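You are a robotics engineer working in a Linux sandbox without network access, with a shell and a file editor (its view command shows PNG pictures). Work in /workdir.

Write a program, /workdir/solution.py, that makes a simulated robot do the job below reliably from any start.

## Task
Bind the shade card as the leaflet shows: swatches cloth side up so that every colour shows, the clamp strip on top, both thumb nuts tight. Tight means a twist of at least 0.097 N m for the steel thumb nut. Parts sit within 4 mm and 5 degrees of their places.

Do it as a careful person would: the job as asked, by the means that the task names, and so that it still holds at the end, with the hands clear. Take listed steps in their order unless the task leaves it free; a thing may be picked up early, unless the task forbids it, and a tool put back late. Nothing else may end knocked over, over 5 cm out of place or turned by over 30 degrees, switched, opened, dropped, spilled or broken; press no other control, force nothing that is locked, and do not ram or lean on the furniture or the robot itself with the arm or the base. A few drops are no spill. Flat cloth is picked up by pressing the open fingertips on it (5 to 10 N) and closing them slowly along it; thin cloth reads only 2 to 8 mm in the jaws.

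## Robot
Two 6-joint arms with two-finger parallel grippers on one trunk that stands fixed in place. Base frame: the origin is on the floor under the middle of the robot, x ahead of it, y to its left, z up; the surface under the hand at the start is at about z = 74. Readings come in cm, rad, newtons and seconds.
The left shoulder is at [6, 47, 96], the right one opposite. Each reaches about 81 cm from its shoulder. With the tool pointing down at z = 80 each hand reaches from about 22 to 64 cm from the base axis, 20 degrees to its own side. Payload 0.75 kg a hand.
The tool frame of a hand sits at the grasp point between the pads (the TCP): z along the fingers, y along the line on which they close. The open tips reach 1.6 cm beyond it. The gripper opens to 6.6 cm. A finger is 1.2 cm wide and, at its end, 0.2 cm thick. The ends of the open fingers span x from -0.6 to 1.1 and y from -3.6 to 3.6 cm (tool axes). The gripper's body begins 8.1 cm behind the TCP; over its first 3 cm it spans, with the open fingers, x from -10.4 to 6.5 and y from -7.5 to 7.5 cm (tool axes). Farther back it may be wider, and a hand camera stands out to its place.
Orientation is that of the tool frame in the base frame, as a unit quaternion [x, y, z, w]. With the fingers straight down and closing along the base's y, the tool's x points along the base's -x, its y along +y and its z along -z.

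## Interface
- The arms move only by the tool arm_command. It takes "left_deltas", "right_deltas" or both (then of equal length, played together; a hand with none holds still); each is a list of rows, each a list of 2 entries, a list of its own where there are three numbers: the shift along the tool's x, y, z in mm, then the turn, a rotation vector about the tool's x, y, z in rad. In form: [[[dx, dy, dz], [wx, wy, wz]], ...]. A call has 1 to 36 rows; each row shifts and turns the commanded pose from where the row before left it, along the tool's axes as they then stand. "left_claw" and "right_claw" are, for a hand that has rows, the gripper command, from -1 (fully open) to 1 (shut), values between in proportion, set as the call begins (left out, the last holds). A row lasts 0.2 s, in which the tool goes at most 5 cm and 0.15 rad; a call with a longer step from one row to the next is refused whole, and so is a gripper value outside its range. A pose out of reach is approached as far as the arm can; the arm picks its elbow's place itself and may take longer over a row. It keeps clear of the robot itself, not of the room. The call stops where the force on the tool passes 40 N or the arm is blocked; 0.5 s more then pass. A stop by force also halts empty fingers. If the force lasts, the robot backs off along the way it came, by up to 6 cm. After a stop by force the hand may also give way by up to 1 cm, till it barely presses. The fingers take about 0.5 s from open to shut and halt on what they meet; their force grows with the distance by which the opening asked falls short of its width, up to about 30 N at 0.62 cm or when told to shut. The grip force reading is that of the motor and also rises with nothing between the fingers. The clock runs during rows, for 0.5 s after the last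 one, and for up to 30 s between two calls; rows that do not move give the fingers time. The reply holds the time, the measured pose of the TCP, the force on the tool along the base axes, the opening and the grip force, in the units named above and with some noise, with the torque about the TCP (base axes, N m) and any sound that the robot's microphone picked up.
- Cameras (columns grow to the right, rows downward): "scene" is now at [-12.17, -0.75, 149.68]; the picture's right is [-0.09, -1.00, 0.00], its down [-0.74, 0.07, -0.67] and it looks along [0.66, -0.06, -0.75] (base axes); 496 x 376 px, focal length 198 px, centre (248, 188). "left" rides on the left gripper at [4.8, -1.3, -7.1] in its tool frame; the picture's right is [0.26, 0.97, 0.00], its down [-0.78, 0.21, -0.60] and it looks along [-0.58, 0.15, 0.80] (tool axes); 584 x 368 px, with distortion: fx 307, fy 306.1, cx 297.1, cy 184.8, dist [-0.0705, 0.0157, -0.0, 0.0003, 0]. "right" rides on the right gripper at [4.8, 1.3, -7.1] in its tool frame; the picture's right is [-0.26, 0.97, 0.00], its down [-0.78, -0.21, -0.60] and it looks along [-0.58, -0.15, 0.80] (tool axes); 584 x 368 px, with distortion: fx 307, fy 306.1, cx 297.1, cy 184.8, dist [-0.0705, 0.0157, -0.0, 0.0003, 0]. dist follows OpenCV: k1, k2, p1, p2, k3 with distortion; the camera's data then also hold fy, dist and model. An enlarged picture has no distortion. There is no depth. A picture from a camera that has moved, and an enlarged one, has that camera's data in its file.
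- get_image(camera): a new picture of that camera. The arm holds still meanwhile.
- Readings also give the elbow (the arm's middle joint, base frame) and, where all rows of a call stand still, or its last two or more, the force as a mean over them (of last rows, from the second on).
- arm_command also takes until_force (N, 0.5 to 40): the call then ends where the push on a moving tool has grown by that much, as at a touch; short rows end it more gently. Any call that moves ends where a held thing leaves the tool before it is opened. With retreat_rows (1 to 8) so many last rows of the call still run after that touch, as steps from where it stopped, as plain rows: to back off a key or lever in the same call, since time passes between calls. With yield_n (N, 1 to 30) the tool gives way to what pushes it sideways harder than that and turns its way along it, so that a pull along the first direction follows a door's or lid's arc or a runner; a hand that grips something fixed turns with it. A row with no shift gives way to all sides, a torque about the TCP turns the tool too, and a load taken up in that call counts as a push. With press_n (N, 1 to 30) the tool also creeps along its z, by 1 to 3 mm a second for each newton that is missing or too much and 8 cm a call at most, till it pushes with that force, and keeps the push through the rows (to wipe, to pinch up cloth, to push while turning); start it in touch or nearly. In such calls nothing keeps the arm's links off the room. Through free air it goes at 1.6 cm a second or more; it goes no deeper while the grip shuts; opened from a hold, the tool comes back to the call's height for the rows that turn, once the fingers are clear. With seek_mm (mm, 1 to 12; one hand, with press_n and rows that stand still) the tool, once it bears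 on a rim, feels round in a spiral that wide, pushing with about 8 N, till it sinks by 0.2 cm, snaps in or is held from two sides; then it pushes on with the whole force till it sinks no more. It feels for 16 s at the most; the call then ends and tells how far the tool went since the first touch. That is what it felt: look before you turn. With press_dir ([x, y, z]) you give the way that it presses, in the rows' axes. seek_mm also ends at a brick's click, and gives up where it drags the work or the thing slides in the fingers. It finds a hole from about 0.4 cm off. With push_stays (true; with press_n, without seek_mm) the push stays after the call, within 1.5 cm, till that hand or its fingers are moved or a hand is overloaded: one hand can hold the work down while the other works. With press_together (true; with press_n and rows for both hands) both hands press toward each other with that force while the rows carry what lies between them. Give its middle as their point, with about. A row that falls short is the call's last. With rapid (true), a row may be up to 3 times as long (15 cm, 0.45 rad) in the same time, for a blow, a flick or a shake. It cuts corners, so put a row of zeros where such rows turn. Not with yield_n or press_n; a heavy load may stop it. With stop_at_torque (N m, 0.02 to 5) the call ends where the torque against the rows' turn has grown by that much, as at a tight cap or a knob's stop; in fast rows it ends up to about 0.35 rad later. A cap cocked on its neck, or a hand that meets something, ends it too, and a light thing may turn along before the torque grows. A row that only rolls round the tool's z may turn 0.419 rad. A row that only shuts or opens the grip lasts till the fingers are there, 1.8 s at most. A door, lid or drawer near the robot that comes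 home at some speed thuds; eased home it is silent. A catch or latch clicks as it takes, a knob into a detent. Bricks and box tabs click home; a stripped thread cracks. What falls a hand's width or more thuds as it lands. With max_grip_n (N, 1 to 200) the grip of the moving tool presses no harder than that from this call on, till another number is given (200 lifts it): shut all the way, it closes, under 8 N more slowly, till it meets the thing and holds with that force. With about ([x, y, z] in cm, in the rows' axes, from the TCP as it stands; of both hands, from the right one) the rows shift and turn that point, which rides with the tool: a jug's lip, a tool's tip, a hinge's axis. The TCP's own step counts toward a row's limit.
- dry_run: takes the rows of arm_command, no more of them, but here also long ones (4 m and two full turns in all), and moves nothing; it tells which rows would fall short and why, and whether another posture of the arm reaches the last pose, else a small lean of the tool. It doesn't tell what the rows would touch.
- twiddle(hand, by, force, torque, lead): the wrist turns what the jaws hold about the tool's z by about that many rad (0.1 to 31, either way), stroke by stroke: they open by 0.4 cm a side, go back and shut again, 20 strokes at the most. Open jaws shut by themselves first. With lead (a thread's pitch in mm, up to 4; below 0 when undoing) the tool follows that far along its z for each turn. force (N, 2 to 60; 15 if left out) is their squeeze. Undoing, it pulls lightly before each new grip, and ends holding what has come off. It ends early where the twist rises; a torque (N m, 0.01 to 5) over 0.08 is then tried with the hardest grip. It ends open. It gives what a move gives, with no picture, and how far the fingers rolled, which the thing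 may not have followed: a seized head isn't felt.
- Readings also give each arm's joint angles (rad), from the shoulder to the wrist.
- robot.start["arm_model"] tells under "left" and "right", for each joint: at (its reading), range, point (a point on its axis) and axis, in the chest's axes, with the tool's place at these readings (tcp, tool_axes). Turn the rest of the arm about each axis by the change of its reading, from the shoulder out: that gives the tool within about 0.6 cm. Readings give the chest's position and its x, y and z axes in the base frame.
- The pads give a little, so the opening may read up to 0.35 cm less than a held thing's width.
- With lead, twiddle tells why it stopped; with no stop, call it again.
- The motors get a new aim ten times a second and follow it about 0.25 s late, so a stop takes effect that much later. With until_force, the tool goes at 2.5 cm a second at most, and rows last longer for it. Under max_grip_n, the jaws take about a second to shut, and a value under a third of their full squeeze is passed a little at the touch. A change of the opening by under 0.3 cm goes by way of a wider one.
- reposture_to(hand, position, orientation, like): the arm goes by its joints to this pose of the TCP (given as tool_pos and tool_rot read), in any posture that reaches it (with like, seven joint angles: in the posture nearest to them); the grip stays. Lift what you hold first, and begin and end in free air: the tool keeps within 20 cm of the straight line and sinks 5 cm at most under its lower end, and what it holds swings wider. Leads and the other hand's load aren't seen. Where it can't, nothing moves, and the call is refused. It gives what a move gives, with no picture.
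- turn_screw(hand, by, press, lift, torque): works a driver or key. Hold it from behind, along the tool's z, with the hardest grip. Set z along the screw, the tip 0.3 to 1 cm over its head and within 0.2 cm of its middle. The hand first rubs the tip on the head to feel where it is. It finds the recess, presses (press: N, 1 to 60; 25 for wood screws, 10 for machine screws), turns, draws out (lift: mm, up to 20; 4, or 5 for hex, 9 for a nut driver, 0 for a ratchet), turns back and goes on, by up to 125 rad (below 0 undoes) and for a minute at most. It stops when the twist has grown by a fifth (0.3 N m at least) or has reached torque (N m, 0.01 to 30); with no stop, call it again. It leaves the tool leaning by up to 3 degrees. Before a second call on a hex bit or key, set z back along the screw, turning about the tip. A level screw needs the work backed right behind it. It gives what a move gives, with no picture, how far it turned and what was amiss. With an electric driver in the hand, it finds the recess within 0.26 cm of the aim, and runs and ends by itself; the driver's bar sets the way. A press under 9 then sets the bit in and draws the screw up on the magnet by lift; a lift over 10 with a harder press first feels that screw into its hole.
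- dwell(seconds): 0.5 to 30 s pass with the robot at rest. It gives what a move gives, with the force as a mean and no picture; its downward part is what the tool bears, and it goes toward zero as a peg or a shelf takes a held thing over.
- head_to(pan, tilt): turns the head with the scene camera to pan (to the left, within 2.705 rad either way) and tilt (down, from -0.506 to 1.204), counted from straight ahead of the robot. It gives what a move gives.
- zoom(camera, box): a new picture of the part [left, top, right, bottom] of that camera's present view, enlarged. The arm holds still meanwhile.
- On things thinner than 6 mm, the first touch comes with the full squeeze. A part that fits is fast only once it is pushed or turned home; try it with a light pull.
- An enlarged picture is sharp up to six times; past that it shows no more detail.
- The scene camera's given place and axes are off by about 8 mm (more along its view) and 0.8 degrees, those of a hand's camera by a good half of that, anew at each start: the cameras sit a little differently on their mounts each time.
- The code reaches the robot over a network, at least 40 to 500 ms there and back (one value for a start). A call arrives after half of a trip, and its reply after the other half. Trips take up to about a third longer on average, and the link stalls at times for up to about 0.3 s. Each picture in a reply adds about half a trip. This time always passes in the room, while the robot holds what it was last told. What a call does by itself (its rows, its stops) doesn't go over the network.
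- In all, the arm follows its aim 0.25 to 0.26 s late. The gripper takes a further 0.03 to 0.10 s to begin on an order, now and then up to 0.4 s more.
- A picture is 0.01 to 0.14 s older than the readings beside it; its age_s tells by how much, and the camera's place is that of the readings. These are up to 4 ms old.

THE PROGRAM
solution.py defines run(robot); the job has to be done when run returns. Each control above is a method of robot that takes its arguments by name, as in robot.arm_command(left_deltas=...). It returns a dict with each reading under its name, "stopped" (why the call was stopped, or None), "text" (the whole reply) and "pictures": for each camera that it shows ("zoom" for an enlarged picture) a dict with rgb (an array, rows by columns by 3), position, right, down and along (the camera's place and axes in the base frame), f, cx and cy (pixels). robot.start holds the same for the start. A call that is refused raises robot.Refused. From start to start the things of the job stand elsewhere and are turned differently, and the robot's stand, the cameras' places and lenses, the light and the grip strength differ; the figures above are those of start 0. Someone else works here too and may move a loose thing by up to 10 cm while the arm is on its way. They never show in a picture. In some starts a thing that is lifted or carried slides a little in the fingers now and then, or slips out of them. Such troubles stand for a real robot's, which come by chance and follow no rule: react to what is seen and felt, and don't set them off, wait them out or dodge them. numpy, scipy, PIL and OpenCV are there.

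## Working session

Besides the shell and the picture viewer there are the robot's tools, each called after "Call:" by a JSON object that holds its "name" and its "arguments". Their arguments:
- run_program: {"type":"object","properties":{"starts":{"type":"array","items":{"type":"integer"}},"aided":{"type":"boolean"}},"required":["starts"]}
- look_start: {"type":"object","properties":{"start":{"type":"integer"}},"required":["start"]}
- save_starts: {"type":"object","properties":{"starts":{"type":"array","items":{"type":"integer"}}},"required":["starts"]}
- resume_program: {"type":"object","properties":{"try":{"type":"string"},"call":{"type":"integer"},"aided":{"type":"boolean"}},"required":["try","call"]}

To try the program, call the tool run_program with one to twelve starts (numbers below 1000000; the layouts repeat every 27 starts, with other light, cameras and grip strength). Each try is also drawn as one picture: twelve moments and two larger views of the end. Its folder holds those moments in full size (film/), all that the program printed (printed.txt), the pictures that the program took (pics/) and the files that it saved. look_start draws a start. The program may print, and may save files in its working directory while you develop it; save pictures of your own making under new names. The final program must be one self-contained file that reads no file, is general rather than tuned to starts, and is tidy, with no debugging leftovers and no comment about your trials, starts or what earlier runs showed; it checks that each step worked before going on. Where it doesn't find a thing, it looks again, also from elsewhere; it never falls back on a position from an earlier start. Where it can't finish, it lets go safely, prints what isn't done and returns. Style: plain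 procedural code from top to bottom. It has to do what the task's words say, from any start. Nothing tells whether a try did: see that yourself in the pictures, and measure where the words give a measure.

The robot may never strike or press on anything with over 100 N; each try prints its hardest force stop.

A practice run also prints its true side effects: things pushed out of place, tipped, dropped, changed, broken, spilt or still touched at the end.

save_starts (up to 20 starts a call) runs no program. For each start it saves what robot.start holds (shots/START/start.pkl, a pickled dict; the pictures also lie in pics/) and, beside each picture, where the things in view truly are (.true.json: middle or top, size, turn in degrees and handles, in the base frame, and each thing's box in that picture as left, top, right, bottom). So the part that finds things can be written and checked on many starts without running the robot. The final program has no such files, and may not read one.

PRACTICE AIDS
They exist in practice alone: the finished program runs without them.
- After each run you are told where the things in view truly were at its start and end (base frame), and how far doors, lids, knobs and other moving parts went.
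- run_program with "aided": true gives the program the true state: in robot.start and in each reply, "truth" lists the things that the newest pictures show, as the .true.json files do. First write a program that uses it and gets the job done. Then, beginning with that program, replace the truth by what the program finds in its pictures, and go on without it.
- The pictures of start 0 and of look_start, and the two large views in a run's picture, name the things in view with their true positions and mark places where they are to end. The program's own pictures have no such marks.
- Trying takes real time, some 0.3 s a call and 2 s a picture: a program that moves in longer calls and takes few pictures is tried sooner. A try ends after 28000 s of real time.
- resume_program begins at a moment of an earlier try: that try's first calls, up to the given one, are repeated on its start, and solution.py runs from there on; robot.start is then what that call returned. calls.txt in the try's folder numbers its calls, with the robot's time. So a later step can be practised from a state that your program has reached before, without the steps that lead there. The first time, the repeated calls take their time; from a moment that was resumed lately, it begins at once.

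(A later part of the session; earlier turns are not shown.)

```bash
cd /workdir && cat src/p4* src/p5* src/p6*
```

```text
# ---------------------------------------------------------------- looking over the table

def begin(robot):
    S.update(robot=robot, reading=robot.start, adrift=set(), stack=[], started=set(), tight=set(), landmarks={}, sightings=[], things={},
             rests=[], clutter=np.zeros((ROOM[3] - ROOM[2], ROOM[1] - ROOM[0]), bool),
             command={}, trim={}, whole={}, shoulder={}, mount={hand: stated_mount(hand) for hand in HANDS},
             error={camera: np.zeros(9) for camera in HANDS + ("scene",)},
             balance={camera: np.ones(3) for camera in HANDS + ("scene",)})
    for hand in HANDS:
        S["shoulder"][hand] = np.add(robot.start["chest position"], robot.start["arm_model"][hand]["point"][1])
        S["whole"][hand] = prepare(robot.start["pictures"][hand], hand)
        reposture(hand, parked(hand))
    call("head_to", pan=0.0, tilt=0.9)
    S["whole"]["scene"] = photo("scene")


def overview():
    """With both hands aside, two enlarged pictures that cover the table between them."""
    for hand in HANDS:
        park(hand)
    return [photo("scene", np.array([(22, -4 * s, TABLE_Z), (74, -4 * s, REST_Z), (37, 52 * s, BOARD_Z)]))
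            for s in (1, -1)]


def share_shown(picture, name, T):
    return sample(picture["free"], pixels(picture, apply(T, edges_of(name)[:, :3]))).mean()


def landmark(name):
    x, y, heading = S["landmarks"][name]
    return level(x, y, BOARD_Z if name == "board" else REST_Z + THICK[name], heading)


def sight_board(picture, near):
    T, agreement, information = refine(picture, edges_of("board"), near, [1, 1, 1, 0.02, 0.02, 0.05], 1.3)
    log("board", picture["camera"], agreement, to_vector(inv(near) @ T))  #D
    if agreement > 0.6:
        note_sighting(picture, "board", BOARD_Z, T, information)


def find_board():
    picture = S["whole"]["scene"]
    view = top_view([picture], shift(z=BOARD_Z), ROOM, 1.5)
    layers = [(likeness(view, "board"), [(grown(BOARD_BOX, 3), -1), (BOARD_BOX, 1), (grown(BOARD_BOX, -3), 0)])]
    sight_board(picture, best_match(view, layers, np.arange(-15, 15.1, 1.5) * DEG)[1])
    if "board" not in S["landmarks"]:
        give_up("the swatch board is not in sight")


def find_clutter():
    """Mark where larger things stand beside or behind the board."""
    view = top_view([place_camera(S["whole"]["scene"])], shift(z=TABLE_Z), ROOM, 1)
    bare = sum(likeness(view, kind) for kind in ("wood", "mat")) > 0.3
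    bare |= inside(S["things"]["board"], (-60, *grown(BOARD_BOX, 1.5)[1:]), np.dstack([view["x"], view["y"], view["y"]]))
    taken = cv2.morphologyEx((~bare).astype(np.uint8), cv2.MORPH_OPEN, np.ones((3, 3)))
    S["clutter"] = cv2.morphologyEx(taken, cv2.MORPH_CLOSE, np.ones((9, 9))) > 0


def find_roughly(tiles, name):
    view = top_view(tiles, shift(z=REST_Z), (16, 78, -52, 56), 2.5)
    return best_match(view, pattern(view, name), np.arange(24 if name in ("base", "strip") else 48) * 7.5 * DEG)


def find_card(tiles, name):
    """Find a loose card anywhere on the table. Returns the picture that shows it, its pose and information."""
    score, T = find_roughly(tiles, name)
    if name == "strip" and T[0, 0] < 0:
        T = T @ level(0, 0, 0, np.pi)
    picture = max(tiles, key=lambda tile: share_shown(tile, name, T))
    T, agreement, information = refine(picture, edges_of(name), T @ shift(z=THICK[name]),
                                       [1, 1, 0.4, 0.03, 0.03, 0.2], 0.7)
    return (picture, T, information) if score > 0.25 and agreement > 0.6 else None


def lettering(picture, T):
    """How plainly the picture shows white lettering at the tail end of a base at T."""
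    rgb = top_view([picture], T, (BASE_TAIL - 1, BASE_TAIL + 3, -2.6, 2.6), 8)["rgb"]
    return np.median((rgb.min(-1) - 2 * np.ptp(rgb, axis=-1)).max(1))


def find_base():
    """Find the base anywhere on the table, with the scene camera."""
    score, near = find_roughly(overview(), "base")
    if score < 0.4:
        give_up("the base is not in sight")
    picture = photo("scene", apply(near, corners(grown(box_of("base"), 4))))
    near[2, 3] = ground(middle_of("base", near)) + THICK["base"] / 2
    view = top_view([picture], near, grown(box_of("base"), 5), 4)
    T = best_match(view, pattern(view, "base"), np.arange(-8, 9, 2) * DEG)[1] @ shift(z=THICK["base"] / 2)
    turned = T @ level(BASE_HEAD + BASE_TAIL, 0, 0, np.pi)
    S["things"]["base"] = max((T, turned), key=lambda T: lettering(picture, T))
    S["base seen by"] = None
    log("find_base", score, lettering(picture, T), lettering(picture, turned))  #D
    check("base", S["things"]["base"])  #D


def see_base(hand):
    """Find the base exactly, from straight above. Returns its pose."""
    for _ in range(3):
        near = S["things"]["base"]
        hover(hand, apply(near, (-1, 0, 0)), 12)
        T, agreement = locate_base(photo(hand), near, 5, 24 * DEG)
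        log("see_base", hand, agreement)  #D
        check("base", T)  #D
        if agreement > 0.45:
            S["things"]["base"], S["base seen by"] = T, hand
            return T
        find_base()
    give_up("the hand camera does not show the base")


def calibrate(hand):
    """Look at the nearest cards in several postures, to learn the camera's mount and the joints' offsets."""
    names = [name for name in ORDER if name in S["landmarks"]]
    names = sorted(names, key=lambda name: norm(S["landmarks"][name][:2] - S["shoulder"][hand][:2]))[:3]
    middle = np.mean([S["landmarks"][name][:2] for name in names], axis=0)
    pictures = []
    for spin, lean, distance in ((-30, 28, 14), (-90, 18, 13), (180, 0, 13), (180, 18, 22), (90, 18, 13)):
        T = level(*middle, REST_Z, outward(hand, middle)) @ shift(-4) @ leaning(lean * DEG)
        travel(hand, backed_off(T @ level(0, 0, 0, -SIDE[hand] * spin * DEG), distance), width=OPEN)
        pictures.append(photo(hand))
    park(hand)
    fits = sorted((fit_mount(picture) for picture in pictures), key=lambda fit: -fit[0])[:3]
    if fits[0][0] < 0.6:
        give_up(f"the {hand} camera does not show the fingers")
    S["mount"][hand] = fits[0][1] @ from_vector(np.median([to_vector(inv(fits[0][1]) @ M) for _, M in fits], axis=0))
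    balance([place_camera(pictures[0])])
    for picture in pictures:
        place_camera(picture)
        for name in names:
            near = landmark(name)
            if share_shown(picture, name, near) > 0.6:
                T, agreement, information = locate(picture, name, near, 4, 12 * DEG, [1, 1, 1, 0.1, 0.1, 0.2])
                log("cal", hand, name, agreement, to_vector(inv(near) @ T))  #D
                if agreement > 0.7:
                    note_sighting(picture, name, near[2, 3], T, information)
        adjust()
    if sum(sighting[0] == hand for sighting in S["sightings"]) < 4:
        give_up(f"the {hand} camera does not show the swatches")
    for picture in pictures:
        sight_board(place_camera(picture), landmark("board"))
    adjust()


def survey():
    tiles = overview()
    balance(tiles)
    find_board()
    for name in ORDER:
        found = find_card(tiles, name)
        if found:
            note_sighting(found[0], name, REST_Z + THICK[name], *found[1:])
    adjust()
    for tile in tiles:
        sight_board(place_camera(tile), landmark("board"))
    for hand in HANDS:
        calibrate(hand)
    S["things"] = {name: landmark(name) for name in S["landmarks"]}
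    S["rests"] = [(S["things"][name] @ shift(z=-THICK[name]), grown(box_of(name), -0.7))
                  for name in ORDER if name in S["things"]]
    find_clutter()
    for name in S["things"]:  #D
        check(name, S["things"][name])  #D
    log(S["error"]["left"] / DEG, S["error"]["right"] / DEG, S["error"]["scene"][:3])  #D
    find_base()

# ---------------------------------------------------------------- finding the nuts

def steel_spots(pictures):
    """Places where the pictures show a colourless blob of a nut's size, as (score, point), the likeliest first."""
    spots = []
    ring = cv2.circle(np.zeros((29, 29), np.uint8), (14, 14), 13, 1, 1)
    for picture in pictures:
        view = top_view([picture], shift(z=BOARD_Z + 1), (PLATFORM_X + 3, 76, -56, 56), 6)
        rgb = (0.9 * view["rgb"]).clip(8, 255).astype(np.uint8)
        odd = norm(np.log(rgb / cv2.medianBlur(rgb, 31)), axis=2)
        steel = cv2.blur(likeness(view, "steel") * (odd / 0.2).clip(0, 1).astype(np.float32), (6, 6))
        score = (steel - 0.6 * cv2.dilate(steel, ring)) * cv2.erode(view["seen"].astype(np.uint8), np.ones((13, 13)))
        for at in zip(*np.nonzero((score > 0.08) & (score == cv2.dilate(score, np.ones((15, 15)))))):
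            point, eye = np.array([view["x"][at], view["y"][at], BOARD_Z + 1]), picture["pose"][:3, 3]
            on_things = skyline(point, 0.3, NUTS) > BOARD_Z + 0.3 or inside(S["things"]["base"], box_of("base"), point)
            for side in (-1, 1):
                thread = apply(post_top(S["things"]["base"], side), (0, 0, -0.6))
                on_things |= norm(np.cross(thread - eye, point - eye)) < 1.2 * norm(point - eye)
            point += (point - eye) * (ground(point) - BOARD_Z) / (point - eye)[2]
            spots.append((score[at] * (0.2 if on_things else 1), point))
    return sorted(spots, key=lambda spot: -spot[0])


def face_edges():
    """The rim and the bore of a nut's upper face."""
    top = (0, 0, NUT_HEIGHT / 2)
    return [round_edge(top, NUT_FACE, 1, 48), round_edge(top, NUT_BORE, -1, 16)]


def barrel_edges():
    """The ribs of a nut that lies with its x up, and the upper arcs of its two ends."""
    half = NUT_HEIGHT / 2
    ribs = [line_edge((x, y, -half), (x, y, half), (0, 1, 0), 6, 0.15)
            for x, y, *_ in round_edge((0, 0, 0), NUT_R, 1, 36) if x > -0.01]
    ends = [round_edge((0, 0, z), NUT_R, 1, 48) for z in (-half, half)]
    return [np.vstack(ribs)] + [end[end[:, 0] > 0.4] for end in ends]


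def refine_nut(picture, T, spread, slack):
    """The pose of a nut from its upper face, and the share of that face's edges that agree."""
    return refine(picture, np.vstack(face_edges()), T, spread, slack)[:2]


def locate_nut(picture, point, radius):
    """The pose of a nut that stands or lies within radius of a point, or None."""
    floor = skyline(point, -0.5, NUTS)
    floor = floor if floor < CLUTTER_Z else TABLE_Z
    standing = shift(*point[:2], floor + NUT_HEIGHT / 2)
    score, T = outline_match(picture, standing, face_edges(), radius, 24)
    T, agreement = refine_nut(picture, T, [1, 1, 1, 0.01, 0.01, 0.001], 0.12)
    log("nut standing", score, agreement, T)  #D
    if score > 0.4 and agreement > 0.6:
        return T

    def lying(place, heading):
        return level(*place[:2], floor + NUT_R, heading) @ pose(rot_y(-np.pi / 2), (0, 0, 0))

    headings = np.arange(0, 180, 15) * DEG
    for reach in (radius, 0.6):
        matches = [(*outline_match(picture, lying(point, h), barrel_edges(), reach, 24), h) for h in headings]
        score, T, heading = max(matches, key=lambda match: match[0])
        point, headings = T[:3, 3], heading + np.arange(-12, 13, 4) * DEG
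        floor = min(floor, skyline(point, -0.1, NUTS))
    log("nut lying", score, T[:3, 3], heading / DEG)  #D
    return T if score > 0.33 else None

# ---------------------------------------------------------------- bringing the base within reach

def card_grasp(name, lean, depth=0.5):
    """The tool's pose in a card's frame: beside its holes, with the fingertips reaching that far below it."""
    return shift(z=0.5 * abs(np.sin(lean)) - THICK[name] - depth) @ leaning(lean) @ shift(-0.3, 0, -TIP)


def laying_room(hand, base, grasp):
    return joint_room(hand, [base @ shift(x, 0, z) @ grasp for x, z in ((-4, 6), (0, 6), (0, 1))])[-1]


def upright_over(hand, point):
    """The upright tool with its fingertips at a point and its roll joint in the middle of its range."""
    return level(*point, outward(hand, point) + np.pi) @ shift(z=TIP) @ leaning(0)


def nut_hand(base, spare=0.03):
    """The hand that stands upright over both posts, or None."""
    for hand in HANDS[::-1]:
        over = [upright_over(hand, post_top(base, side)[:3, 3] + (0, 0, 4)) for side in (-1, 1)]
        if joint_room(hand, over)[-1] > spare:
            return hand
    return None


def workable(base, spare=0.03):
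    """Whether the base lies flat on the table, with both hands able to lay cards on and one to turn the nuts."""
    if tilt_of(base) > 2.5 * DEG or base[2, 3] > TABLE_Z + THICK["base"] + 0.6 or base[0, 3] < PLATFORM_X + 7.5 + 25 * spare:
        return False
    outline = apply(base, corners(box_of("base")))
    if outline[:, 0].min() < PLATFORM_X + 1 + 25 * spare or inside(S["things"]["board"], grown(BOARD_BOX, -1), outline).any():
        return False
    room = min(laying_room(hand, base, card_grasp("red", 22 * DEG)) for hand in HANDS)
    return (room > spare or "strip" in S["stack"]) and nut_hand(base, spare) is not None


def swing(T, pivot, angle):
    """Poses of the base as it turns about a point of its middle line."""
    count = int(abs(angle) * 20) + 1
    return [T @ level(pivot, 0, 0, angle * (i + 1) / count) @ shift(-pivot) for i in range(count)]


def push_route(base):
    """Poses of the base as its tail is pushed off the board's front edge; none while its head is on the board."""
    over = overhang([base])[0]
    if over[1:3].max() > 0 or over.max() < -0.5:
        return []
    route = swing(base, BASE_HEAD, -np.sign(base[1, 0]) * (abs(heading_of(base)) - 85 * DEG))
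    return route[:1 + (overhang(route).max(1) > -0.5).sum()]


def gaps(route, points):
    """For each pose of the base, the distance of each point from its outline."""
    back = inv(np.array(route))
    x, y = (back[:, i, :2] @ points[:, :2].T + back[:, i, 3:] for i in (0, 1))
    return np.maximum.reduce([BASE_TAIL - x, x - BASE_HEAD, abs(y) - BASE_HALF])


def lead_route(base, side):
    """Poses of the base as it is led by one post, like a trailer on its tail edge: swing, straight run, swing.

    The route keeps off the cards, off the nuts where it can, and never climbs back onto the board.
    Returns its cost and its poses.
    """
    start = level(*base[:2, 3], TABLE_Z + THICK["base"], heading_of(base))
    drawbar = np.array([-BASE_TAIL, side * HOLE_Y, 0])
    tail, heading = apply(start, (BASE_TAIL, 0, 0))[:2], heading_of(start) + np.arctan2(drawbar[1], drawbar[0])
    cards = np.vstack([apply(T, np.vstack([edges_of(name)[::2, :3], corners(box_of(name))]))
                       for name, T in S["things"].items() if name in ORDER and name not in S["stack"]])
    nuts = np.reshape([T[:3, 3] for name, T in S["things"].items() if name in NUTS], (-1, 3))
    plans = []
    for goal in [np.array([x, y]) for x in (27, 28.5, 30) for y in (-12.5, -10.5, -8.5, 7, 9, 11, 13)]:
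        post = goal - (side * HOLE_Y * np.sign(goal[1]), 0)
        for first in np.arange(-60, 61, 4) * DEG:
            way = rot_z(heading + first)[:2, :2]
            ahead, aside = (post - tail) @ way
            for left in np.array([-1, 1]) * np.sqrt(max(drawbar @ drawbar - aside ** 2, 0)):
                run, last = ahead - left, np.arctan2(aside, left)
                cost = 20 * (abs(first) + abs(last)) + abs(run) + abs(abs(goal[1]) - 10.5) + 10 * (goal[1] > 0)
                plans += [(cost, first, run, last)] * bool(left)
    best = (np.inf, [])
    for cost, first, run, last in sorted(plans):
        if cost > best[0]:
            break
        route = [start] + swing(start, BASE_TAIL, first)
        route += [route[-1] @ shift(*drawbar * d / norm(drawbar)) for d in np.linspace(0, run, int(abs(run)) + 2)[1:]]
        route += swing(route[-1], BASE_TAIL, last)
        whole = route + push_route(route[-1])
        over, places = overhang(whole) + 0.5, np.array(whole) @ (0, side * HOLE_Y, 0, 1)
        reach = np.min([norm(places[:, :2] - S["shoulder"][hand][:2], axis=1) for hand in HANDS], axis=0)
        cost += (len(whole) - len(route) + 12) * (len(whole) > len(route))
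        cost += 3 * (over.clip(0) * (np.minimum.accumulate(over) < 0)).sum()
        cost += 2 * ((PLATFORM_X + 3.5 - apply(S["things"]["board"], (BOARD_BOX[0], 0, 0))[0] - over).clip(0) ** 2).sum()
        cost += ((reach - 72).clip(0) ** 2).sum() / 2
        if cost < best[0] and workable(whole[-1], 0.08):
            cost += 2 * ((2.5 - gaps(whole, cards).min(1)).clip(0) ** 2).sum()
            cost += 15 * (gaps(whole, nuts).min(0) < NUT_R + 2).sum()
            best = min(best, (cost, route), key=lambda plan: plan[0])
    return best


def with_heights(base, route):
    """A level route made to start from the base's true pose and to step down where the base leaves the board."""
    heights = [ground(apply(T, [(2, -4, 0), (2, 4, 0), (-8, 0, 0)])).max() + 0.3 - TABLE_Z for T in route]
    heights = np.convolve(np.pad(heights, (3, 0), "edge"), np.ones(4) / 4, "valid")
    return [between(T @ inv(route[0]) @ base, shift(z=z) @ T, min(i / 10, 1))
            for i, (T, z) in enumerate(zip(route, heights))]


def choose_hold(route, holds, width):
    """The hand and the hold with which the base can be taken farthest along a route, and that stretch of it."""
    options = []
    for hold in holds:
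        for hand in HANDS:
            if joint_room(hand, [route[0] @ hold])[0] > 0:
                count = 3 * (joint_room(hand, [T @ hold for T in route[2:-1:3] + route[-1:]]) > 0.03).sum()
                cost = np.arccos(-hold[2, 2].clip(-1, 1)) + 0.2 * max(len(route) - count, 0)
                cost += 0.6 * (hand != S["base seen by"])
                options += [(cost, hand, route[0] @ hold, hold, route[:count])] * bool(count)
    return choose(options, width, ["base"])


def plan_base_move(base):
    """The next move: whether it is a push, the poses that the base is to sweep in all, and the hold or None."""
    postures = [level(0, 0, 0, heading * DEG) @ leaning(lean * DEG) for lean in (-53, -47, -41, -32, -18, 0, 18, 32)
                for heading in range(0, 360, 10 if lean < -40 else 20)]
    leads = sorted(((*lead_route(base, side), side) for side in (-1, 1)), key=lambda lead: lead[0])
    start = level(*base[:2, 3], BOARD_Z, heading_of(base))
    push = push_route(start)
    if push and (len(leads[0][1]) < 8 or len(push) < 8) and (tilt_of(base) > 2.5 * DEG or len(push) > 3):
        edge = -np.sign(base[1, 0]) * (BASE_HALF + 2)
        route = [start] + push + swing(push[-1], BASE_HEAD, 0.024 * edge)
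        holds = [shift(BASE_TAIL + 2.5, edge, 0.35) @ posture @ shift(-0.3, 0, -TIP) for posture in postures]
        return True, route, choose_hold(route, holds, 0)
    best = (np.inf, [], None)
    for cost, lead, side in leads:
        if cost < best[0]:
            stretch = 14 if base[0, 3] > 50 else 30
            route = with_heights(base, lead if len(lead) <= stretch + 8 else lead[:stretch])
            height = max(1.8, stack_height() + 1.45)
            holds = [shift(0, side * HOLE_Y, height) @ posture @ shift(-0.2, 0, -0.5) for posture in postures]
            option = choose_hold(route, holds, 3)
            if option:
                best = min(best, (cost + 10 * option[0], lead + push_route(lead[-1]), option), key=lambda b: b[0])
    return False, best[1], best[2]


def move_base(pushing, hand, hold, route):
    """Push the base with shut fingers, or lead it by a post."""
    width = 0.3 if pushing else 3
    if travel(hand, route[0] @ hold @ shift(z=-3.5), width=width) or glide(hand, route[0] @ hold, step=0.8):
        return
    if pushing or 0.1 < grip(hand, 0) < 1.7:
        follow(hand, [T for A, B in zip(route, route[1:]) for T in straight(A @ hold, B @ hold, 0.8)])
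        S["things"]["base"] = min(route[:len(route) - 3 * pushing], key=lambda T: norm((T @ hold - tool(hand))[:2, 3]))
    rep(hand, "moved base")  #D
    if not pushing:
        glide(hand, tool(hand), rest=0)
        grip(hand, width)
    glide(hand, shift(z=2) @ tool(hand) @ shift(z=-2), rest=0)


def bring_base_near():
    """The upright hand does not reach far over the board, so the base is moved onto the table before it."""
    for _ in range(20):
        base, hand = S["things"]["base"], S["base seen by"]
        if workable(base) and hand:
            return
        pushing, sweep, option = (False, [], None) if workable(base) else plan_base_move(base)
        if option is None and hand:
            break
        if option is None or option[1] != hand:
            if not clear_nuts_off(sweep):
                see_base(option[1] if option else nearest_hand(base[:3, 3]))
        elif not clear_nuts_off(sweep):
            log("push" if pushing else "lead", *option[:3], len(option[4]), "of", len(sweep), option[4][-1])  #D
            move_base(pushing, hand, *option[3:])
            see_base(hand)
    give_up("the base cannot be brought within reach")
```

```bash
cd /workdir && cat src/p7* 
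```

```text
# ---------------------------------------------------------------- laying the cards on

def tip_depth():
    """How far the fingertips may reach below the next card, if they are to take it down past the threads."""
    return min(0.5, SHANK - 0.5 - stack_height())


def choose_card_grasp(name):
    """The hand and the grasp with which a card can be both taken and laid on."""
    card, deep, options = S["things"][name], tip_depth(), []
    for lean in np.array([28, 22, 15, 8, 0, 36, -10]) * DEG:
        for depth, turn in ((deep, 0), (0, 0), (deep, np.pi), (0, np.pi)):
            grasp = level(0, 0, 0, turn) @ card_grasp(name, lean, depth)
            for hand in HANDS:
                room = laying_room(hand, S["things"]["base"], grasp)
                cost = abs(lean - LEAN) + (depth == 0) * (1 + 2 * abs(lean)) + 0.1 * turn + max(0.12 - room, 0)
                options += [(cost + 0.3 * (hand != nearest_hand(card[:3, 3])), hand, card @ grasp, grasp)] * int(room > 0)
    return choose(options, OPEN, [name])


def card_points(name, T):
    return apply(T, np.vstack([corners(box_of(name)), corners(box_of(name), -THICK[name])]))


def search_card(name):
    """Find a card that is not where it was, with the scene camera."""
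    score, T = find_roughly(overview(), name)
    others = [other for key, other in S["things"].items() if key in ORDER]
    log("search", name, score, T)  #D
    if score < 0.3 or any(norm((T - other)[:2, 3]) < 1 for other in others):
        give_up(f"the {name} card is not in sight")
    ray = middle_of(name, T) - S["whole"]["scene"]["pose"][:3, 3]
    floor = np.percentile(skyline(apply(T, edges_of(name)[:, :3] * 0.7), 0).clip(max=REST_Z), 60)
    S["things"][name] = shift(*ray * (floor + THICK[name] - T[2, 3]) / ray[2]) @ T


def see_card(hand, name, radius):
    """Bring a card's pose up to date from the hand camera. Returns how far off it was; far, if it does not show."""
    near, picture, fits = S["things"].pop(name), photo(hand), []
    for height in (0, -1.2, 1.2, -2.4):
        T, agreement, _ = locate(picture, name, shift(z=height) @ near, radius, 5 * radius * DEG, [1, 1, 0.5, 0.05, 0.05, 0.2])
        for _ in range(3 * (agreement < 0.9)):
            T, agreement, _ = refine(picture, edges_of(name), T, [1, 1, 1, 0.2, 0.2, 0.2], 0.7)
        fits.append((agreement, T))
        if agreement > 0.85:
            break
    agreement, T = max(fits, key=lambda fit: fit[0])
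    log("see_card", name, agreement, len(fits), to_vector(inv(near) @ T))  #D
    if agreement < 0.6 or match_near(picture, name, T, 0.5, 0)[0] < 0.25:
        return np.inf
    S["things"][name] = T
    return norm(apply(T, corners(square(3))) - apply(near, corners(square(3))), axis=1).max()


def take_card(name):
    """Take a card by its edges. Returns the hand that holds it and its pose in that hand, or None."""
    if name not in S["things"]:
        search_card(name)
    option = choose_card_grasp(name)
    if option is None:
        del S["things"][name]
        return None
    _, hand, T, grasp = option
    log("take", name, *option[:3])  #D
    use(hand)
    if travel(hand, backed_off(T, 7), width=OPEN) or see_card(hand, name, 3) > 2:
        return None
    glide(hand, backed_off(S["things"][name] @ grasp, 2))
    if see_card(hand, name, 1) > 1:
        return None
    T = S["things"][name] @ grasp
    settle(hand, backed_off(T, 1.5), within=0.15, tries=2)
    settle(hand, T, within=0.12, tries=3)
    log("at grasp", to_vector(inv(T) @ tool(hand)))  #D
    held = inv(tool(hand)) @ S["things"][name]
    if norm((tool(hand) - T)[:3, 3]) < 0.5 and holds_card(grip(hand, 0, 22)):
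        del S["things"][name]
        return hand, shift(y=-held[1, 3]) @ held
    let_go(hand)
    return None


def holds_card(width):
    return abs(width - 2 * CARD_HALF + 0.1) < 0.35


def let_go(hand, width=OPEN):
    grip(hand, width)
    glide(hand, shift(z=4) @ tool(hand))


def sight_posts(hand, name, held):
    """The pose of a card in the hand and that of the base; None for what does not show."""
    base = S["things"]["base"]
    wide, close = photo(hand), photo(hand, apply(base, corners((-4.5, 1.8, -3.3, 3.3), POST_HEIGHT)))
    card, agreement, _ = locate(wide, name, wide["tool"] @ held, 1.5, 0, [0.5, 0.1, 0.3, 0.03, 0.1, 0.02])
    card = refine(close, edges_of(name), card, [0.2, 0.1, 0.1, 0.003, 0.003, 0.01], 0.12)[0]
    log("in hand", agreement, to_vector(inv(wide["tool"] @ held) @ card))  #D
    return inv(wide["tool"]) @ card if agreement > 0.5 else None, locate_posts(close, base, 1.3)


def work_down(hand, T, slack, tries):
    """Lower the tool lightly to within slack of T. Where it sticks, it is lifted and aimed against its drift."""
    aim = np.zeros(3)
    for i in range(tries):
        glide(hand, shift(*aim) @ T, step=0.15)
        log("down", i, to_vector(inv(S["things"]["base"]) @ tool(hand) @ inv(T) @ S["things"]["base"]), slack)  #D
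        miss = (tool(hand) - T)[:3, 3]
        if miss[2] < slack:
            return True
        aim = (0.7 * aim - 0.6 * miss * (1, 1, 0) + rot_z(2.4 * i)[0] * 0.015 * i).clip(-0.25, 0.25)
        settle(hand, shift(*aim) @ shift(z=miss[2] + 0.2) @ T, within=0.06, tries=2)
    return False


def thread_card(hand, name, held):
    """Take the held card down the posts. Returns whether it got there, and its pose in the hand."""
    def holding_at(x, z):
        return S["things"]["base"] @ shift(x, 0, z + THICK[name]) @ inv(held)

    travel(hand, holding_at(-3.2, POST_HEIGHT + 0.8), load=card_points(name, held))
    for _ in range(5):
        seen, base = sight_posts(hand, name, held) if holds_card(opening(hand)) else (None, None)
        if seen is None or base is None:
            S["base seen by"] = None
            break
        held, S["things"]["base"], S["base seen by"] = seen, base, hand
        if joint_room(hand, [holding_at(0, z) for z in (POST_HEIGHT + 1, 1)])[-1] < 0:
            break
        if norm(to_vector(inv(tool(hand)) @ holding_at(-3.2, POST_HEIGHT + 0.8)) * (1, 1, 1, 10, 10, 10)) < 1.2:
            glide(hand, holding_at(0, POST_HEIGHT + 0.8), holding_at(0, POST_HEIGHT + 0.3), step=0.6)
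            settle(hand, holding_at(0, POST_HEIGHT + 0.25), within=0.06)
            log("over", to_vector(inv(base) @ tool(hand) @ held))  #D
            if work_down(hand, holding_at(0, POST_HEIGHT - 0.7), 0.35, 3):
                if work_down(hand, holding_at(0, SHANK - 0.8), 0.58, 6):
                    glide(hand, holding_at(0, stack_height() + tip_depth()), step=0.2)
                    return True, held
            glide(hand, holding_at(0, POST_HEIGHT + 0.8), step=0.4)
        glide(hand, holding_at(-3.2, POST_HEIGHT + 0.8), step=0.6)
    return False, held


def put_back(hand, name, held):
    """Lay a card back on its rest, or else on any free rest within reach."""
    for rest in [name] + S["stack"]:
        home = landmark(rest)
        if joint_room(hand, [shift(z=4) @ home @ inv(held), home @ inv(held)])[-1] > 0:
            travel(hand, shift(z=0.3) @ home @ inv(held), load=card_points(name, held))
            S["things"][name] = home
            return


def lies_on_stack(hand, name):
    """Whether the card that was just let go shows right down on the stack, with the posts in its holes."""
    base, on_top = S["things"]["base"], shift(z=stack_height() + THICK[name])
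    posts = locate_posts(photo(hand, apply(base, corners((-2, 2, -3.5, 3.5), POST_HEIGHT))), base, 1)
    S["things"][name] = base @ on_top
    if see_card(hand, name, 1) == np.inf:
        return False
    if posts is not None:
        base = S["things"]["base"] = shift(z=base[2, 3] - posts[2, 3]) @ posts
    miss = to_vector(inv(base @ on_top) @ S["things"][name])
    log("laid", miss)  #D
    return abs(miss[:3]).max() < 0.3 and norm(miss[3:]) < 4 * DEG


def bind_card(name):
    for _ in range(10):
        bring_base_near()
        hand, held = take_card(name) or (None, None)
        if hand:
            threaded, held = thread_card(hand, name, held)
            if not threaded and holds_card(opening(hand)):
                put_back(hand, name, held)
            let_go(hand)
            if threaded and lies_on_stack(hand, name):
                S["stack"].append(name)
                del S["things"][name]
                return
    give_up(f"the {name} card does not go onto the posts")
```

```bash
cd /workdir && cat src/p8* src/p9* dev.py h5.py
```

```text
# ---------------------------------------------------------------- fetching the nuts

def other_nuts(name):
    return [T[:3, 3] for key, T in S["things"].items() if key in NUTS and key != name]


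def apart_from(point, others, distance):
    return all(norm(point[:2] - other[:2]) > distance for other in others)


def guess_nuts():
    """Take the likeliest spots in the scene camera's pictures for the nuts, until a hand has a closer look."""
    spots = steel_spots(overview())
    for name in NUTS:
        for score, point in spots:
            if name not in S["things"] and score > 0.25 and apart_from(point, other_nuts(name), 1.3):
                S["things"][name] = shift(*point)
                log("guess", name, score, point)  #D


def see_nut(hand, name, point, radius):
    """Look for a nut about a point with the hand camera. Returns how far from it the nut is; far, if none shows."""
    S["things"].pop(name, None)
    T = locate_nut(photo(hand, point + corners(square(radius + 1.2))), point, radius)
    if T is None or not apart_from(T[:3, 3], other_nuts(name), 1):
        return np.inf
    S["things"][name] = T
    return norm(T[:2, 3] - point[:2])


def visit_nut(name, point):
    hand = nearest_hand(point)
    return not hover(hand, point, 6) and see_nut(hand, name, point, 2.5) < np.inf


def search_nut(name):
    """Look for a nut where it was, then where the scene camera shows steel, then all over with the hand cameras."""
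    if name in S["things"] and visit_nut(name, S["things"][name][:3, 3]):
        return
    tried = other_nuts(name)
    for lookout in [None] + [np.array([x, y, BOARD_Z]) for y in (-30, -10, 10, 30) for x in (58, 44, 30)]:
        if lookout is not None:
            hover(nearest_hand(lookout), lookout, 17)
        pictures = overview() if lookout is None else [photo(nearest_hand(lookout))]
        for score, point in steel_spots(pictures)[:5]:
            log("spot", score, point)  #D
            if score > 0.2 and apart_from(point, tried, 1.3):
                if visit_nut(name, point):
                    return
                tried.append(point)
    give_up(f"the {name} is not in sight")


def stands(nut):
    return tilt_of(nut) < 30 * DEG


def nut_grasp(point, heading, lean):
    """The tool's pose with a nut's middle, at that point, between the fingertips."""
    return level(*point, heading) @ leaning(lean) @ shift(*-NUT_IN_HAND[:3, 3])


def free_places(name, avoid):
    """Bare level places for a nut, with room for the fingers, clear of some poses of the base."""
    x, y = np.mgrid[PLATFORM_X + 9:56:2, -36:37:2].reshape(2, -1)
    points = np.column_stack([x, y, 0 * x])
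    points[:, 2] = ground(points)
    free = skyline(points, 3, [name]) - skyline(points, -3, [name]) < 0.1
    free &= (skyline(points, 0, [name]) < points[:, 2] + 0.1) & (gaps(avoid, points).min(0) > 5.5)
    return points[free] + (0, 0, NUT_HEIGHT / 2)


def choose_nut_place(hand, name, lean, near, avoid):
    """The tool's pose to set a nut down where the hand that turns it can stand upright, or None."""
    turner = nut_hand(avoid[-1]) or "right"
    places = [place for place in free_places(name, avoid) if joint_room(turner, [upright_over(turner, place)])[0] > 0.4]
    option = choose([(0.03 * norm(place - near) + 0.002 * abs(turn), hand, nut_grasp(place, outward(hand, place) + turn * DEG, lean))
                     for place in places for turn in range(-150, 181, 30)], NUT_OPENING, [name])
    return option and option[2]


def plan_nut_move(name, avoid):
    """How to bring a nut to where the hand that turns it stands upright over it: hand, pick pose, place pose.

    A lying nut is stood up if the hand can lean far enough over both places; else it is laid where it can.
    """
    nut = S["things"][name]
    point, bore = nut[:3, 3], np.arctan2(nut[1, 2], nut[0, 2])
    picks = []
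    for turn in range(0, 360, 15):
        for lean in (0, 15, -15, 28, -28, 36, -36, -44, -51):
            righted = not stands(nut) and turn % 180 == 0 and abs(lean) > 30
            askew = 0 if stands(nut) else abs((turn + 45) % 90 - 45) / 15
            cost = (90 - abs(lean)) * DEG if righted else abs(lean) * DEG + askew + 2 * (not stands(nut))
            last = (34 if lean < 0 else -46) if righted else lean
            picks += [(cost, hand, nut_grasp(point, bore + turn * DEG, lean * DEG), last * DEG) for hand in HANDS]
    for _ in range(12):
        pick = choose(picks, NUT_OPENING, [name])
        if pick is None:
            break
        _, hand, _, lean = pick
        place = choose_nut_place(hand, name, lean, point, avoid)
        if place is not None:
            return hand, pick[2], place
        picks = [other for other in picks if other[1::2] != pick[1::2]]
    give_up(f"the {name} cannot be taken where it lies")


def holds_nut(width):
    return abs(width - 2 * NUT_R + 0.1) < 0.35


def take_nut(hand, name, T):
    """Take a nut with the tool at T, or where a closer look corrects that to. Returns whether it is held."""
    before = S["things"][name]
    grasp = shift(*-before[:3, 3]) @ T
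    use(hand)
    if travel(hand, backed_off(T, 4), width=NUT_OPENING + 1.5) or see_nut(hand, name, before[:3, 3], 1.5) > 1.5:
        return False
    if abs(S["things"][name][:3, 2] @ before[:3, 2]) < np.cos(20 * DEG):
        return False
    T = shift(*S["things"][name][:3, 3]) @ grasp
    glide(hand, shift(z=1.5) @ T, width=NUT_OPENING)
    settle(hand, T, within=0.1, tries=3)
    log("at nut", to_vector(inv(T) @ tool(hand)))  #D
    if norm((tool(hand) - T)[:3, 3]) < 0.35 and holds_nut(grip(hand, 0, 20)):
        del S["things"][name]
        return True
    let_go(hand, NUT_OPENING)
    return False


def set_nut_down(hand, name, T):
    travel(hand, shift(z=1) @ T, load=NUT_IN_HAND[:3, 3] + (0, 0, 1))
    if holds_nut(opening(hand)):
        glide(hand, shift(z=-0.2) @ T, step=0.25)
        S["things"][name] = shift(*apply(tool(hand), NUT_IN_HAND[:3, 3]))
        glide(hand, tool(hand), rest=0)
    let_go(hand, NUT_OPENING + 1)


def move_nut(name, avoid):
    hand, pick, place = plan_nut_move(name, avoid)
    log("move nut", hand, pick, place)  #D
    if take_nut(hand, name, pick):
        set_nut_down(hand, name, place)


def clear_nuts_off(sweep):
    """Move a nut that is in the way of the base as it goes through some poses. Returns whether there was one."""
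    for name in NUTS:
        if sweep and name in S["things"] and gaps(sweep, S["things"][name][None, :3, 3]).min() < NUT_R + 2:
            if visit_nut(name, S["things"][name][:3, 3]):
                move_nut(name, [S["things"]["base"]] + sweep)
            return True
    return False


def fetch_nut(hand, name):
    """Get a nut into the upright hand, on the tool's axis. Returns whether it is there."""
    search_nut(name)
    nut = S["things"][name]
    away = outward(hand, nut[:3, 3])
    options = [(0.001 * abs(turn), hand, nut_grasp(nut[:3, 3], away + np.pi + turn * DEG, 0)) for turn in range(-150, 151, 15)]
    upright = choose(options, NUT_OPENING, [name]) if stands(nut) else None
    if upright is None:
        move_nut(name, [S["things"]["base"]])
    return upright is not None and take_nut(hand, name, upright[2])


# ---------------------------------------------------------------- screwing the nuts on

def sight_post(hand, side):
    """The top of a post over the clamp strip, or None; and the close picture that shows it."""
    on_top = shift(z=stack_height())
    strip, agreement, _ = locate(photo(hand), "strip", S["things"]["base"] @ on_top, 2, 7 * DEG, [1, 1, 0.3, 0.005, 0.005, 0.2])
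    top = post_top(strip @ inv(on_top), side)
    close = photo(hand, np.vstack([apply(T, corners(square(1.3))) for T in (top, tool(hand) @ NUT_IN_HAND @ shift(z=0.7))]))
    score, tip = locate_tip(close, top, 0.4)
    log("post", agreement, to_vector(inv(S["things"]["base"] @ on_top) @ strip), score, (tip - top)[:2, 3])  #D
    if agreement < 0.5 or score < 0.2:
        return None, close
    S["things"]["base"], S["base seen by"] = tip @ inv(post_top(np.eye(4), side)), hand
    return tip, close


def sight_held_nut(picture):
    """The pose of the nut in the hand, or None."""
    bare = dict(picture, free=np.ones_like(picture["free"]))
    score, T = outline_match(bare, picture["tool"] @ NUT_IN_HAND, face_edges(), 0.6, 24)
    T, agreement = refine_nut(bare, T, [0.3, 0.1, 0.2, 0.02, 0.1, 0.001], 0.12)
    log("held nut", score, agreement, to_vector(inv(picture["tool"] @ NUT_IN_HAND) @ T))  #D
    return inv(picture["tool"]) @ T if agreement > 0.5 else None


def start_nut(hand, name, side):
    """Slip the held nut over the tip of a post. Returns whether it sits there; if not, it is set aside again."""
    tip = post_top(S["things"]["base"], side)
    heading = min((heading_of(tip), heading_of(tip) + np.pi),
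                  key=lambda heading: abs(motor_angles(hand, nut_grasp(tip[:3, 3], heading, 0))[5]))
    for _ in range(4):
        travel(hand, nut_grasp(tip[:3, 3] + (0, 0, 1.5), heading, 0) @ shift(-2.4), load=(0, 0, 2))
        if not holds_nut(opening(hand)):
            let_go(hand, NUT_OPENING)
            return False
        tip, picture = sight_post(hand, side)
        held = sight_held_nut(picture)
        if tip is None or held is None or norm(to_vector(inv(NUT_IN_HAND) @ held) * (1, 1, 1, 3, 3, 0)) > 0.45:
            S["base seen by"] = None
            break
        touching = nut_grasp(tip[:3, 3] + (0, 0, NUT_HEIGHT / 2), heading, 0) @ shift(*(NUT_IN_HAND - held)[:3, 3])
        glide(hand, shift(z=0.8) @ touching, shift(z=0.3) @ touching, step=0.6)
        settle(hand, shift(z=0.25) @ touching, within=0.05)
        log("over", to_vector(inv(touching) @ tool(hand)))  #D
        if work_down(hand, shift(z=-0.8) @ touching, 0.5, 4) and holds_nut(opening(hand)):
            return True
    place = choose_nut_place(hand, name, 0, tool(hand)[:3, 3], [S["things"]["base"]])
    if place is None:
        give_up(f"there is no place to set the {name} down")
    set_nut_down(hand, name, place)
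    return False


def rolled(hand, point, angle):
    """The upright tool round a nut at that point, with the wrist rolled clockwise by that angle from its middle."""
    T = nut_grasp(point, 0, 0)
    return nut_grasp(point, SIDE[hand] * motor_angles(hand, T)[5] - angle, 0)


def grip_afresh(hand, seat):
    """Open, roll the wrist back and take hold of the nut on its post again. Returns where the nut is, or None."""
    grip(hand, NUT_OPENING)
    back = -STROKE - SIDE[hand] * read_angles(hand)[5]
    send(hand, [S["command"][hand] @ level(0, 0, 0, back * part) for part in (1 / 3, 2 / 3, 1)])
    picture = photo(hand, seat + corners(square(2), 1))
    picture["free"][:] = 1
    nut = outline_match(picture, shift(*seat) @ shift(z=0.3), face_edges(), 0.9, 24)[1]
    nut, agreement = refine_nut(picture, nut, [1, 1, 1, 0.01, 0.01, 0.001], 0.12)
    log("on post", agreement, nut[:3, 3] - seat, [(t["centre"][2], t["yaw"]) for t in _D["nuts"]])  #D
    if agreement < 0.6:
        return None
    settle(hand, rolled(hand, (*nut[:2, 3], seat[2]), -STROKE), within=0.1, tries=2)
    return nut[:3, 3] if holds_nut(grip(hand, 0)) else None


def tighten(hand, side):
    """Run a nut down its post, stroke by stroke, and twist it tight. Returns whether it is, or None if none is there."""
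    seat = apply(S["things"]["base"], (0, side * HOLE_Y, stack_height() + NUT_HEIGHT / 2 + 0.1))
    if norm(apply(tool(hand), NUT_IN_HAND[:3, 3]) - seat) > 1:
        travel(hand, rolled(hand, seat + (0, 0, 1.8), -STROKE), width=NUT_OPENING)
    snug = False
    for _ in range(16):
        nut = grip_afresh(hand, seat)
        if nut is None:
            return None
        first = np.array([*nut[:2], seat[2]])
        if snug:
            path = [rolled(hand, first, 0.03 * i - STROKE) for i in range(1, 33)]
        else:
            path = [rolled(hand, first + (seat - first) * part, STROKE * (2 * part - 1)) for part in np.arange(1, 41) / 40]
        stopped = "torque" in (follow(hand, path, rest=0, stop_at_torque=TWIST if snug else TWIST / 2) or "")
        log("stroke", snug, stopped, SIDE[hand] * read_angles(hand)[5] + STROKE, S["reading"][hand + "_gripper_force"])  #D
        if snug and stopped:
            return nut[2] < seat[2] + 0.25
        snug = stopped
    return False


def screw_nut(name, side):
    missed = 0
    for _ in range(12):
        bring_base_near()
        hand = nut_hand(S["things"]["base"])
        if name in S["started"] or (fetch_nut(hand, name) and start_nut(hand, name, side)):
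            S["started"].add(name)
            use(hand)
            tight = tighten(hand, side)
            globals().get("extra", lambda *a: 0)(hand, side)  #D
            let_go(hand, NUT_OPENING)
            if tight:
                S["tight"].add(name)
                return
            see_base(hand)
            missed += tight is None
            if tight is None and missed % 2 == 0:
                S["started"].discard(name)
    give_up(f"the {name} does not go on tight")
# ---------------------------------------------------------------- the job

def clear_hands():
    for hand in HANDS:
        park(hand)


def run(robot):
    begin(robot)
    try:
        survey()
        guess_nuts()
        mark("cal")  #D
        for name in ORDER:
            bind_card(name)
        mark("cards")  #D
        for name, side in zip(NUTS, (1, -1)):
            screw_nut(name, side)
        print("The shade card is bound and both nuts are tight.")
    except (RuntimeError, robot.Refused) as trouble:
        log(traceback.format_exc())  #D
        left = [name for name in ORDER + NUTS if name not in S["stack"] and name not in S["tight"]]
        print(f"Stopped, since {trouble}. Not done: {', '.join(left)}.")
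    clear_hands()

# ---- development only
import pickle, time, os, traceback
np.set_printoptions(precision=2, suppress=True, linewidth=200)
_LOG = open('log.txt', 'w'); _D = {'n': 0, 'truth': {}, 'calls': [], 'nuts': []}
def _f(x):
    if isinstance(x, (float, np.floating)): return f'{x:.2f}'
    if isinstance(x, np.ndarray) and x.shape == (4, 4): return f'{x[:3,3]} h{heading_of(x)/DEG:.1f} t{tilt_of(x)/DEG:.1f}'
    if isinstance(x, np.ndarray) and x.shape == (6,): return str(x * [1, 1, 1, 57.3, 57.3, 57.3])
    return str(x)
def log(*a):
    _LOG.write(f"[{_D['n']} {S['reading']['time']:.0f}s] " + ' '.join(_f(x) for x in a) + '\n'); _LOG.flush()
def _state(): return {k: v for k, v in S.items() if k != 'robot'}
def mark(tag):
    pickle.dump((_state(), _D['truth'], _D['nuts']), open(f'state_{tag}.pkl', 'wb')); log('MARK', tag)
def restore(robot, f):
    st, _D['truth'], _D['nuts'] = pickle.load(open(f, 'rb')); S.update(st); S['robot'] = robot
_call = call
def call(control, **a):
    _D['n'] += 1
    r = _call(control, **a)
    if r.get('stopped'): log('STOP', control, r['stopped'])
    if control == 'twiddle' or 'seek_mm' in a or 'sound' in r.get('text', ''): log('TEXT', [l for l in r['text'].split('\n') if not l.startswith(('left_', 'right_', 'chest', 'head', 'time'))])
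    nuts = []
    for t in r.get('truth') or []:
        n = t['name'].split()
        _D['truth'][n[0] if n[-1] == 'swatch' else n[-1]] = t
        if n[-1] == 'nut': nuts.append(t)
    if nuts: _D['nuts'] = nuts
    e = {k: v for k, v in r.items() if k != 'pictures'}
    if control in ('zoom', 'get_image'): e['S'] = pickle.dumps({k: S.get(k) for k in ('error', 'mount', 'balance', 'things', 'stack', 'reading', 'held')})
    _D['calls'].append((control, a, e, {k: v.copy() for k, v in S['command'].items()}))
    return r
def truth(name):
    t = _D['truth'][name]; h = (t['yaw'] + 90) * DEG
    if name == 'board': return level(*t['centre'][:2], BOARD_Z, h)
    b = box_of(name)
    return level(*t['centre'][:2], t['foot_top_z'][0] + THICK[name], h) @ shift(-(b[0] + b[1]) / 2)
def check(name, T):
    log(name, T, *(('err', to_vector(inv(truth(name)) @ T)) if name in _D['truth'] else ()))
def rep(hand, tag=''):
    r = S['reading']; log(tag, tool(hand)[:3, 3], 'cmd-', (S['command'][hand][:3, 3] - r[hand + '_tool_pos']), 'F', r[hand + '_force'], 'w', r[hand + '_grip_width'], r[hand + '_gripper_force'])
_run = globals().get('run')
def run(robot):
    t = time.time()
    try: (globals().get('main') or _run)(robot)
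    except Exception: log(traceback.format_exc())
    finally:
        pickle.dump(_D['calls'], open('log.pkl', 'wb')); log('real', time.time() - t, 'cpu', time.process_time())
def resume(robot, tag):
    import glob
    r = robot.start if 'time' in robot.start else robot.dwell(seconds=0.5)
    def far(f):
        q = pickle.load(open(f, 'rb'))[0]['reading']
        return abs(q['time'] - r['time']) * 0.01 + sum(norm(np.subtract(q[k], r[k])) for k in ('left_tool_pos', 'right_tool_pos', 'chest position'))
    f = min(sorted(glob.glob(f'/workdir/runs/*/state_{tag}.pkl'))[::-1][:30], key=far); restore(robot, f); S['reading'] = r; log('resumed', f)
    return int(f.split('start')[1].split('/')[0].split('_')[0])
def tb(tag='', box=(20, 70, -25, 25)):
    photo('scene', corners(box, BOARD_Z)); t = _D['truth']['base']; log(tag, 'BASE', t['centre'], t['yaw'] + 90, t['tilt'])
def extra(hand, side):
    if side == 1: return
    P = apply(tool(hand), NUT_IN_HAND[:3, 3])
    for tq in (0.1, 0.15, 0.2, 0.25, 0.3, 0.35, 0.45):
        a = SIDE[hand] * read_angles(hand)[5]
        st = follow(hand, [rolled(hand, P, a + 0.03 * i) for i in range(1, 25)], rest=0, stop_at_torque=tq)
        photo(hand, P + corners(square(2), 1))
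        log('TQ', tq, bool(st), (SIDE[hand] * read_angles(hand)[5] - a) / DEG, [(t['centre'][2], t['yaw']) for t in _D['nuts']], _D['truth']['base']['yaw'])
        if not st: break
```

```bash
cd /workdir && awk '/MARK cards/{f=1} f' runs/025_start12/log.txt | cut -c1-220
```

```text
[213 445s] MARK cards
[215 451s] nut standing 0.93 0.91 [42.41 -5.66 76.3 ] h-0.0 t0.0
[217 458s] nut standing 0.97 0.97 [42.44 -5.76 76.17] h0.0 t0.0
[220 463s] at nut [ 0.06  0.05  0.03 -0.06  0.22  0.18]
[224 469s] post 0.96 [-0.01 -0.13  0.04  0.01  0.01 -2.75] 0.33 [-0.03  0.05]
[224 469s] held nut 0.95 1.00 [-0.09 -0.01 -0.04  0.36  0.09 -0.  ]
[228 476s] over [ 0.03  0.   -0.17 -0.06  0.12 -0.13]
[229 478s] down 0 [-0.01  0.04  0.25  0.05  0.08 -0.25] 0.50
[232 482s] on post 1.00 [0.07 0.05 0.45] [(78.5, 49.0), (75.9, 71.0)]
[236 500s] stroke False False 5.69 23.20
[239 504s] on post 0.94 [ 0.01 -0.02  0.39] [(78.4, 85.0), (75.9, 71.0)]
[243 518s] stroke False False 5.69 23.10
[246 523s] on post 0.91 [-0.11 -0.02  0.31] [(78.3, 114.0), (75.9, 71.0)]
[250 541s] stroke False False 5.69 23.20
[253 546s] on post 0.94 [ 0.01 -0.05  0.25] [(78.2, 150.0), (75.9, 71.0)]
[257 565s] stroke False False 5.70 22.80
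[260 570s] on post 0.97 [ 0.04 -0.16  0.16] [(78.2, -166.0), (75.9, 71.0)]
[263 585s] stroke False False 5.69 23.00
[266 590s] on post 0.94 [ 0.05 -0.16  0.12] [(78.1, -121.0), (75.9, 71.0)]
[269 605s] stroke False False 5.68 23.30
[272 610s] on post 0.95 [ 0.05 -0.15  0.06] [(78.0, -76.0), (75.9, 71.0)]
[274 624s] STOP arm_command stopped in row 33 (right hand): the torque grew by the amount asked; the commanded pose is now the measured one
[274 624s] stroke False True 4.41 22.40
[277 628s] on post 0.94 [-0.01 -0.17 -0.02] [(78.0, 41.0), (75.9, 71.0)]
[281 639s] STOP arm_command stopped in row 23 (right hand): the torque grew by the amount asked; the commanded pose is now the measured one
[281 639s] stroke True True 0.61 17.20
[287 647s] nut standing 0.85 0.97 [ 38.29 -12.41  76.23] h-0.0 t0.0
[289 654s] nut standing 0.67 0.97 [ 38.21 -12.41  76.17] h-0.0 t0.0
[291 658s] at nut [ 0.    0.01 -0.05  0.01  0.04 -0.08]
[295 664s] post 0.69 [ 0.37 -0.36 -0.05 -0.    0.01 -1.87] 0.46 [-0.27 -0.13]
[295 664s] held nut 0.78 0.95 [ 0.   -0.01 -0.1   0.31 -0.86 -0.  ]
[297 668s] over [ 0.04 -0.02 -0.25  0.11  0.07  0.23]
[298 671s] down 0 [-0.08  0.11  0.33  0.06  0.09 -0.05] 0.50
[301 674s] on post 0.92 [0.19 0.12 0.52] [(78.0, 37.0), (78.5, 92.0)]
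[305 690s] stroke False False 5.69 23.20
[308 695s] on post 0.92 [0.16 0.02 0.45] [(78.0, 37.0), (78.4, 124.0)]
[312 714s] stroke False False 5.69 22.90
[315 718s] on post 1.00 [0.03 0.06 0.37] [(78.0, 36.0), (78.3, 156.0)]
[320 735s] stroke False False 5.68 23.10
[323 740s] on post 0.94 [-0.04  0.03  0.3 ] [(78.0, 36.0), (78.2, -159.0)]
[327 756s] stroke False False 5.68 22.90
[330 761s] on post 0.98 [-0.15  0.03  0.24] [(78.0, 36.0), (78.2, -115.0)]
[335 778s] stroke False False 5.68 22.60
[338 784s] on post 0.98 [-0.23  0.08  0.15] [(78.0, 36.0), (78.1, -70.0)]
[342 801s] stroke False False 5.68 22.70
[345 806s] on post 0.97 [-0.07  0.03  0.08] [(78.0, 36.0), (78.0, -24.0)]
[348 820s] STOP arm_command stopped in row 33 (right hand): the torque grew by the amount asked; the commanded pose is now the measured one
[348 820s] stroke False True 4.58 23.30
[351 824s] on post 0.97 [-0.06 -0.11  0.05] [(78.0, 36.0), (78.0, 84.0)]
[355 832s] STOP arm_command stopped in row 13 (right hand): the held thing left the tool; the commanded pose is now the measured one
[355 832s] stroke True False 0.31 17.50
[358 835s] on post 0.97 [-0.58 -0.54  0.08] [(78.0, 36.0), (78.0, 84.0)]
[362 844s] STOP arm_command stopped in row 13 (right hand): the torque grew by the amount asked; the commanded pose is now the measured one
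[362 844s] stroke False True 1.64 22.90
[365 847s] on post 0.94 [-0.96 -0.1   0.05] [(78.0, 35.0), (78.0, 76.0)]
[369 864s] stroke True False 0.94 22.80
[372 866s] on post 0.95 [-0.94 -0.08  0.06] [(78.0, 35.0), (78.0, 74.0)]
[375 871s] STOP arm_command stopped in row 3 (right hand): the torque grew by the amount asked; the commanded pose is now the measured one
[375 871s] stroke False True 0.15 22.90
[378 874s] on post 0.98 [-0.93 -0.1   0.04] [(78.0, 35.0), (78.0, 74.0)]
[381 888s] stroke True False 0.95 23.20
[384 891s] on post 0.95 [-0.94 -0.07  0.05] [(78.0, 35.0), (78.0, 72.0)]
[388 896s] STOP arm_command stopped in row 3 (right hand): the torque grew by the amount asked; the commanded pose is now the measured one
[388 896s] stroke False True 0.18 22.60
[391 899s] on post 0.97 [-0.95 -0.06  0.09] [(78.0, 35.0), (78.0, 72.0)]
[393 904s] STOP arm_command stopped in row 8 (right hand): the torque grew by the amount asked; the commanded pose is now the measured one
[393 904s] stroke True True 0.18 23.00
[394 905s] STOP arm_command stopped in row 3 (right hand): the torque grew by the amount asked; the commanded pose is now the measured one
[395 905s] TQ 0.10 True 1.11 [(78.0, 35.0), (78.0, 71.0)] 155.00
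[397 914s] TQ 0.15 False 41.03 [(78.0, 35.0), (78.0, 70.0)] 155.00
[402 924s] real 1818.92 cpu 12.70
```

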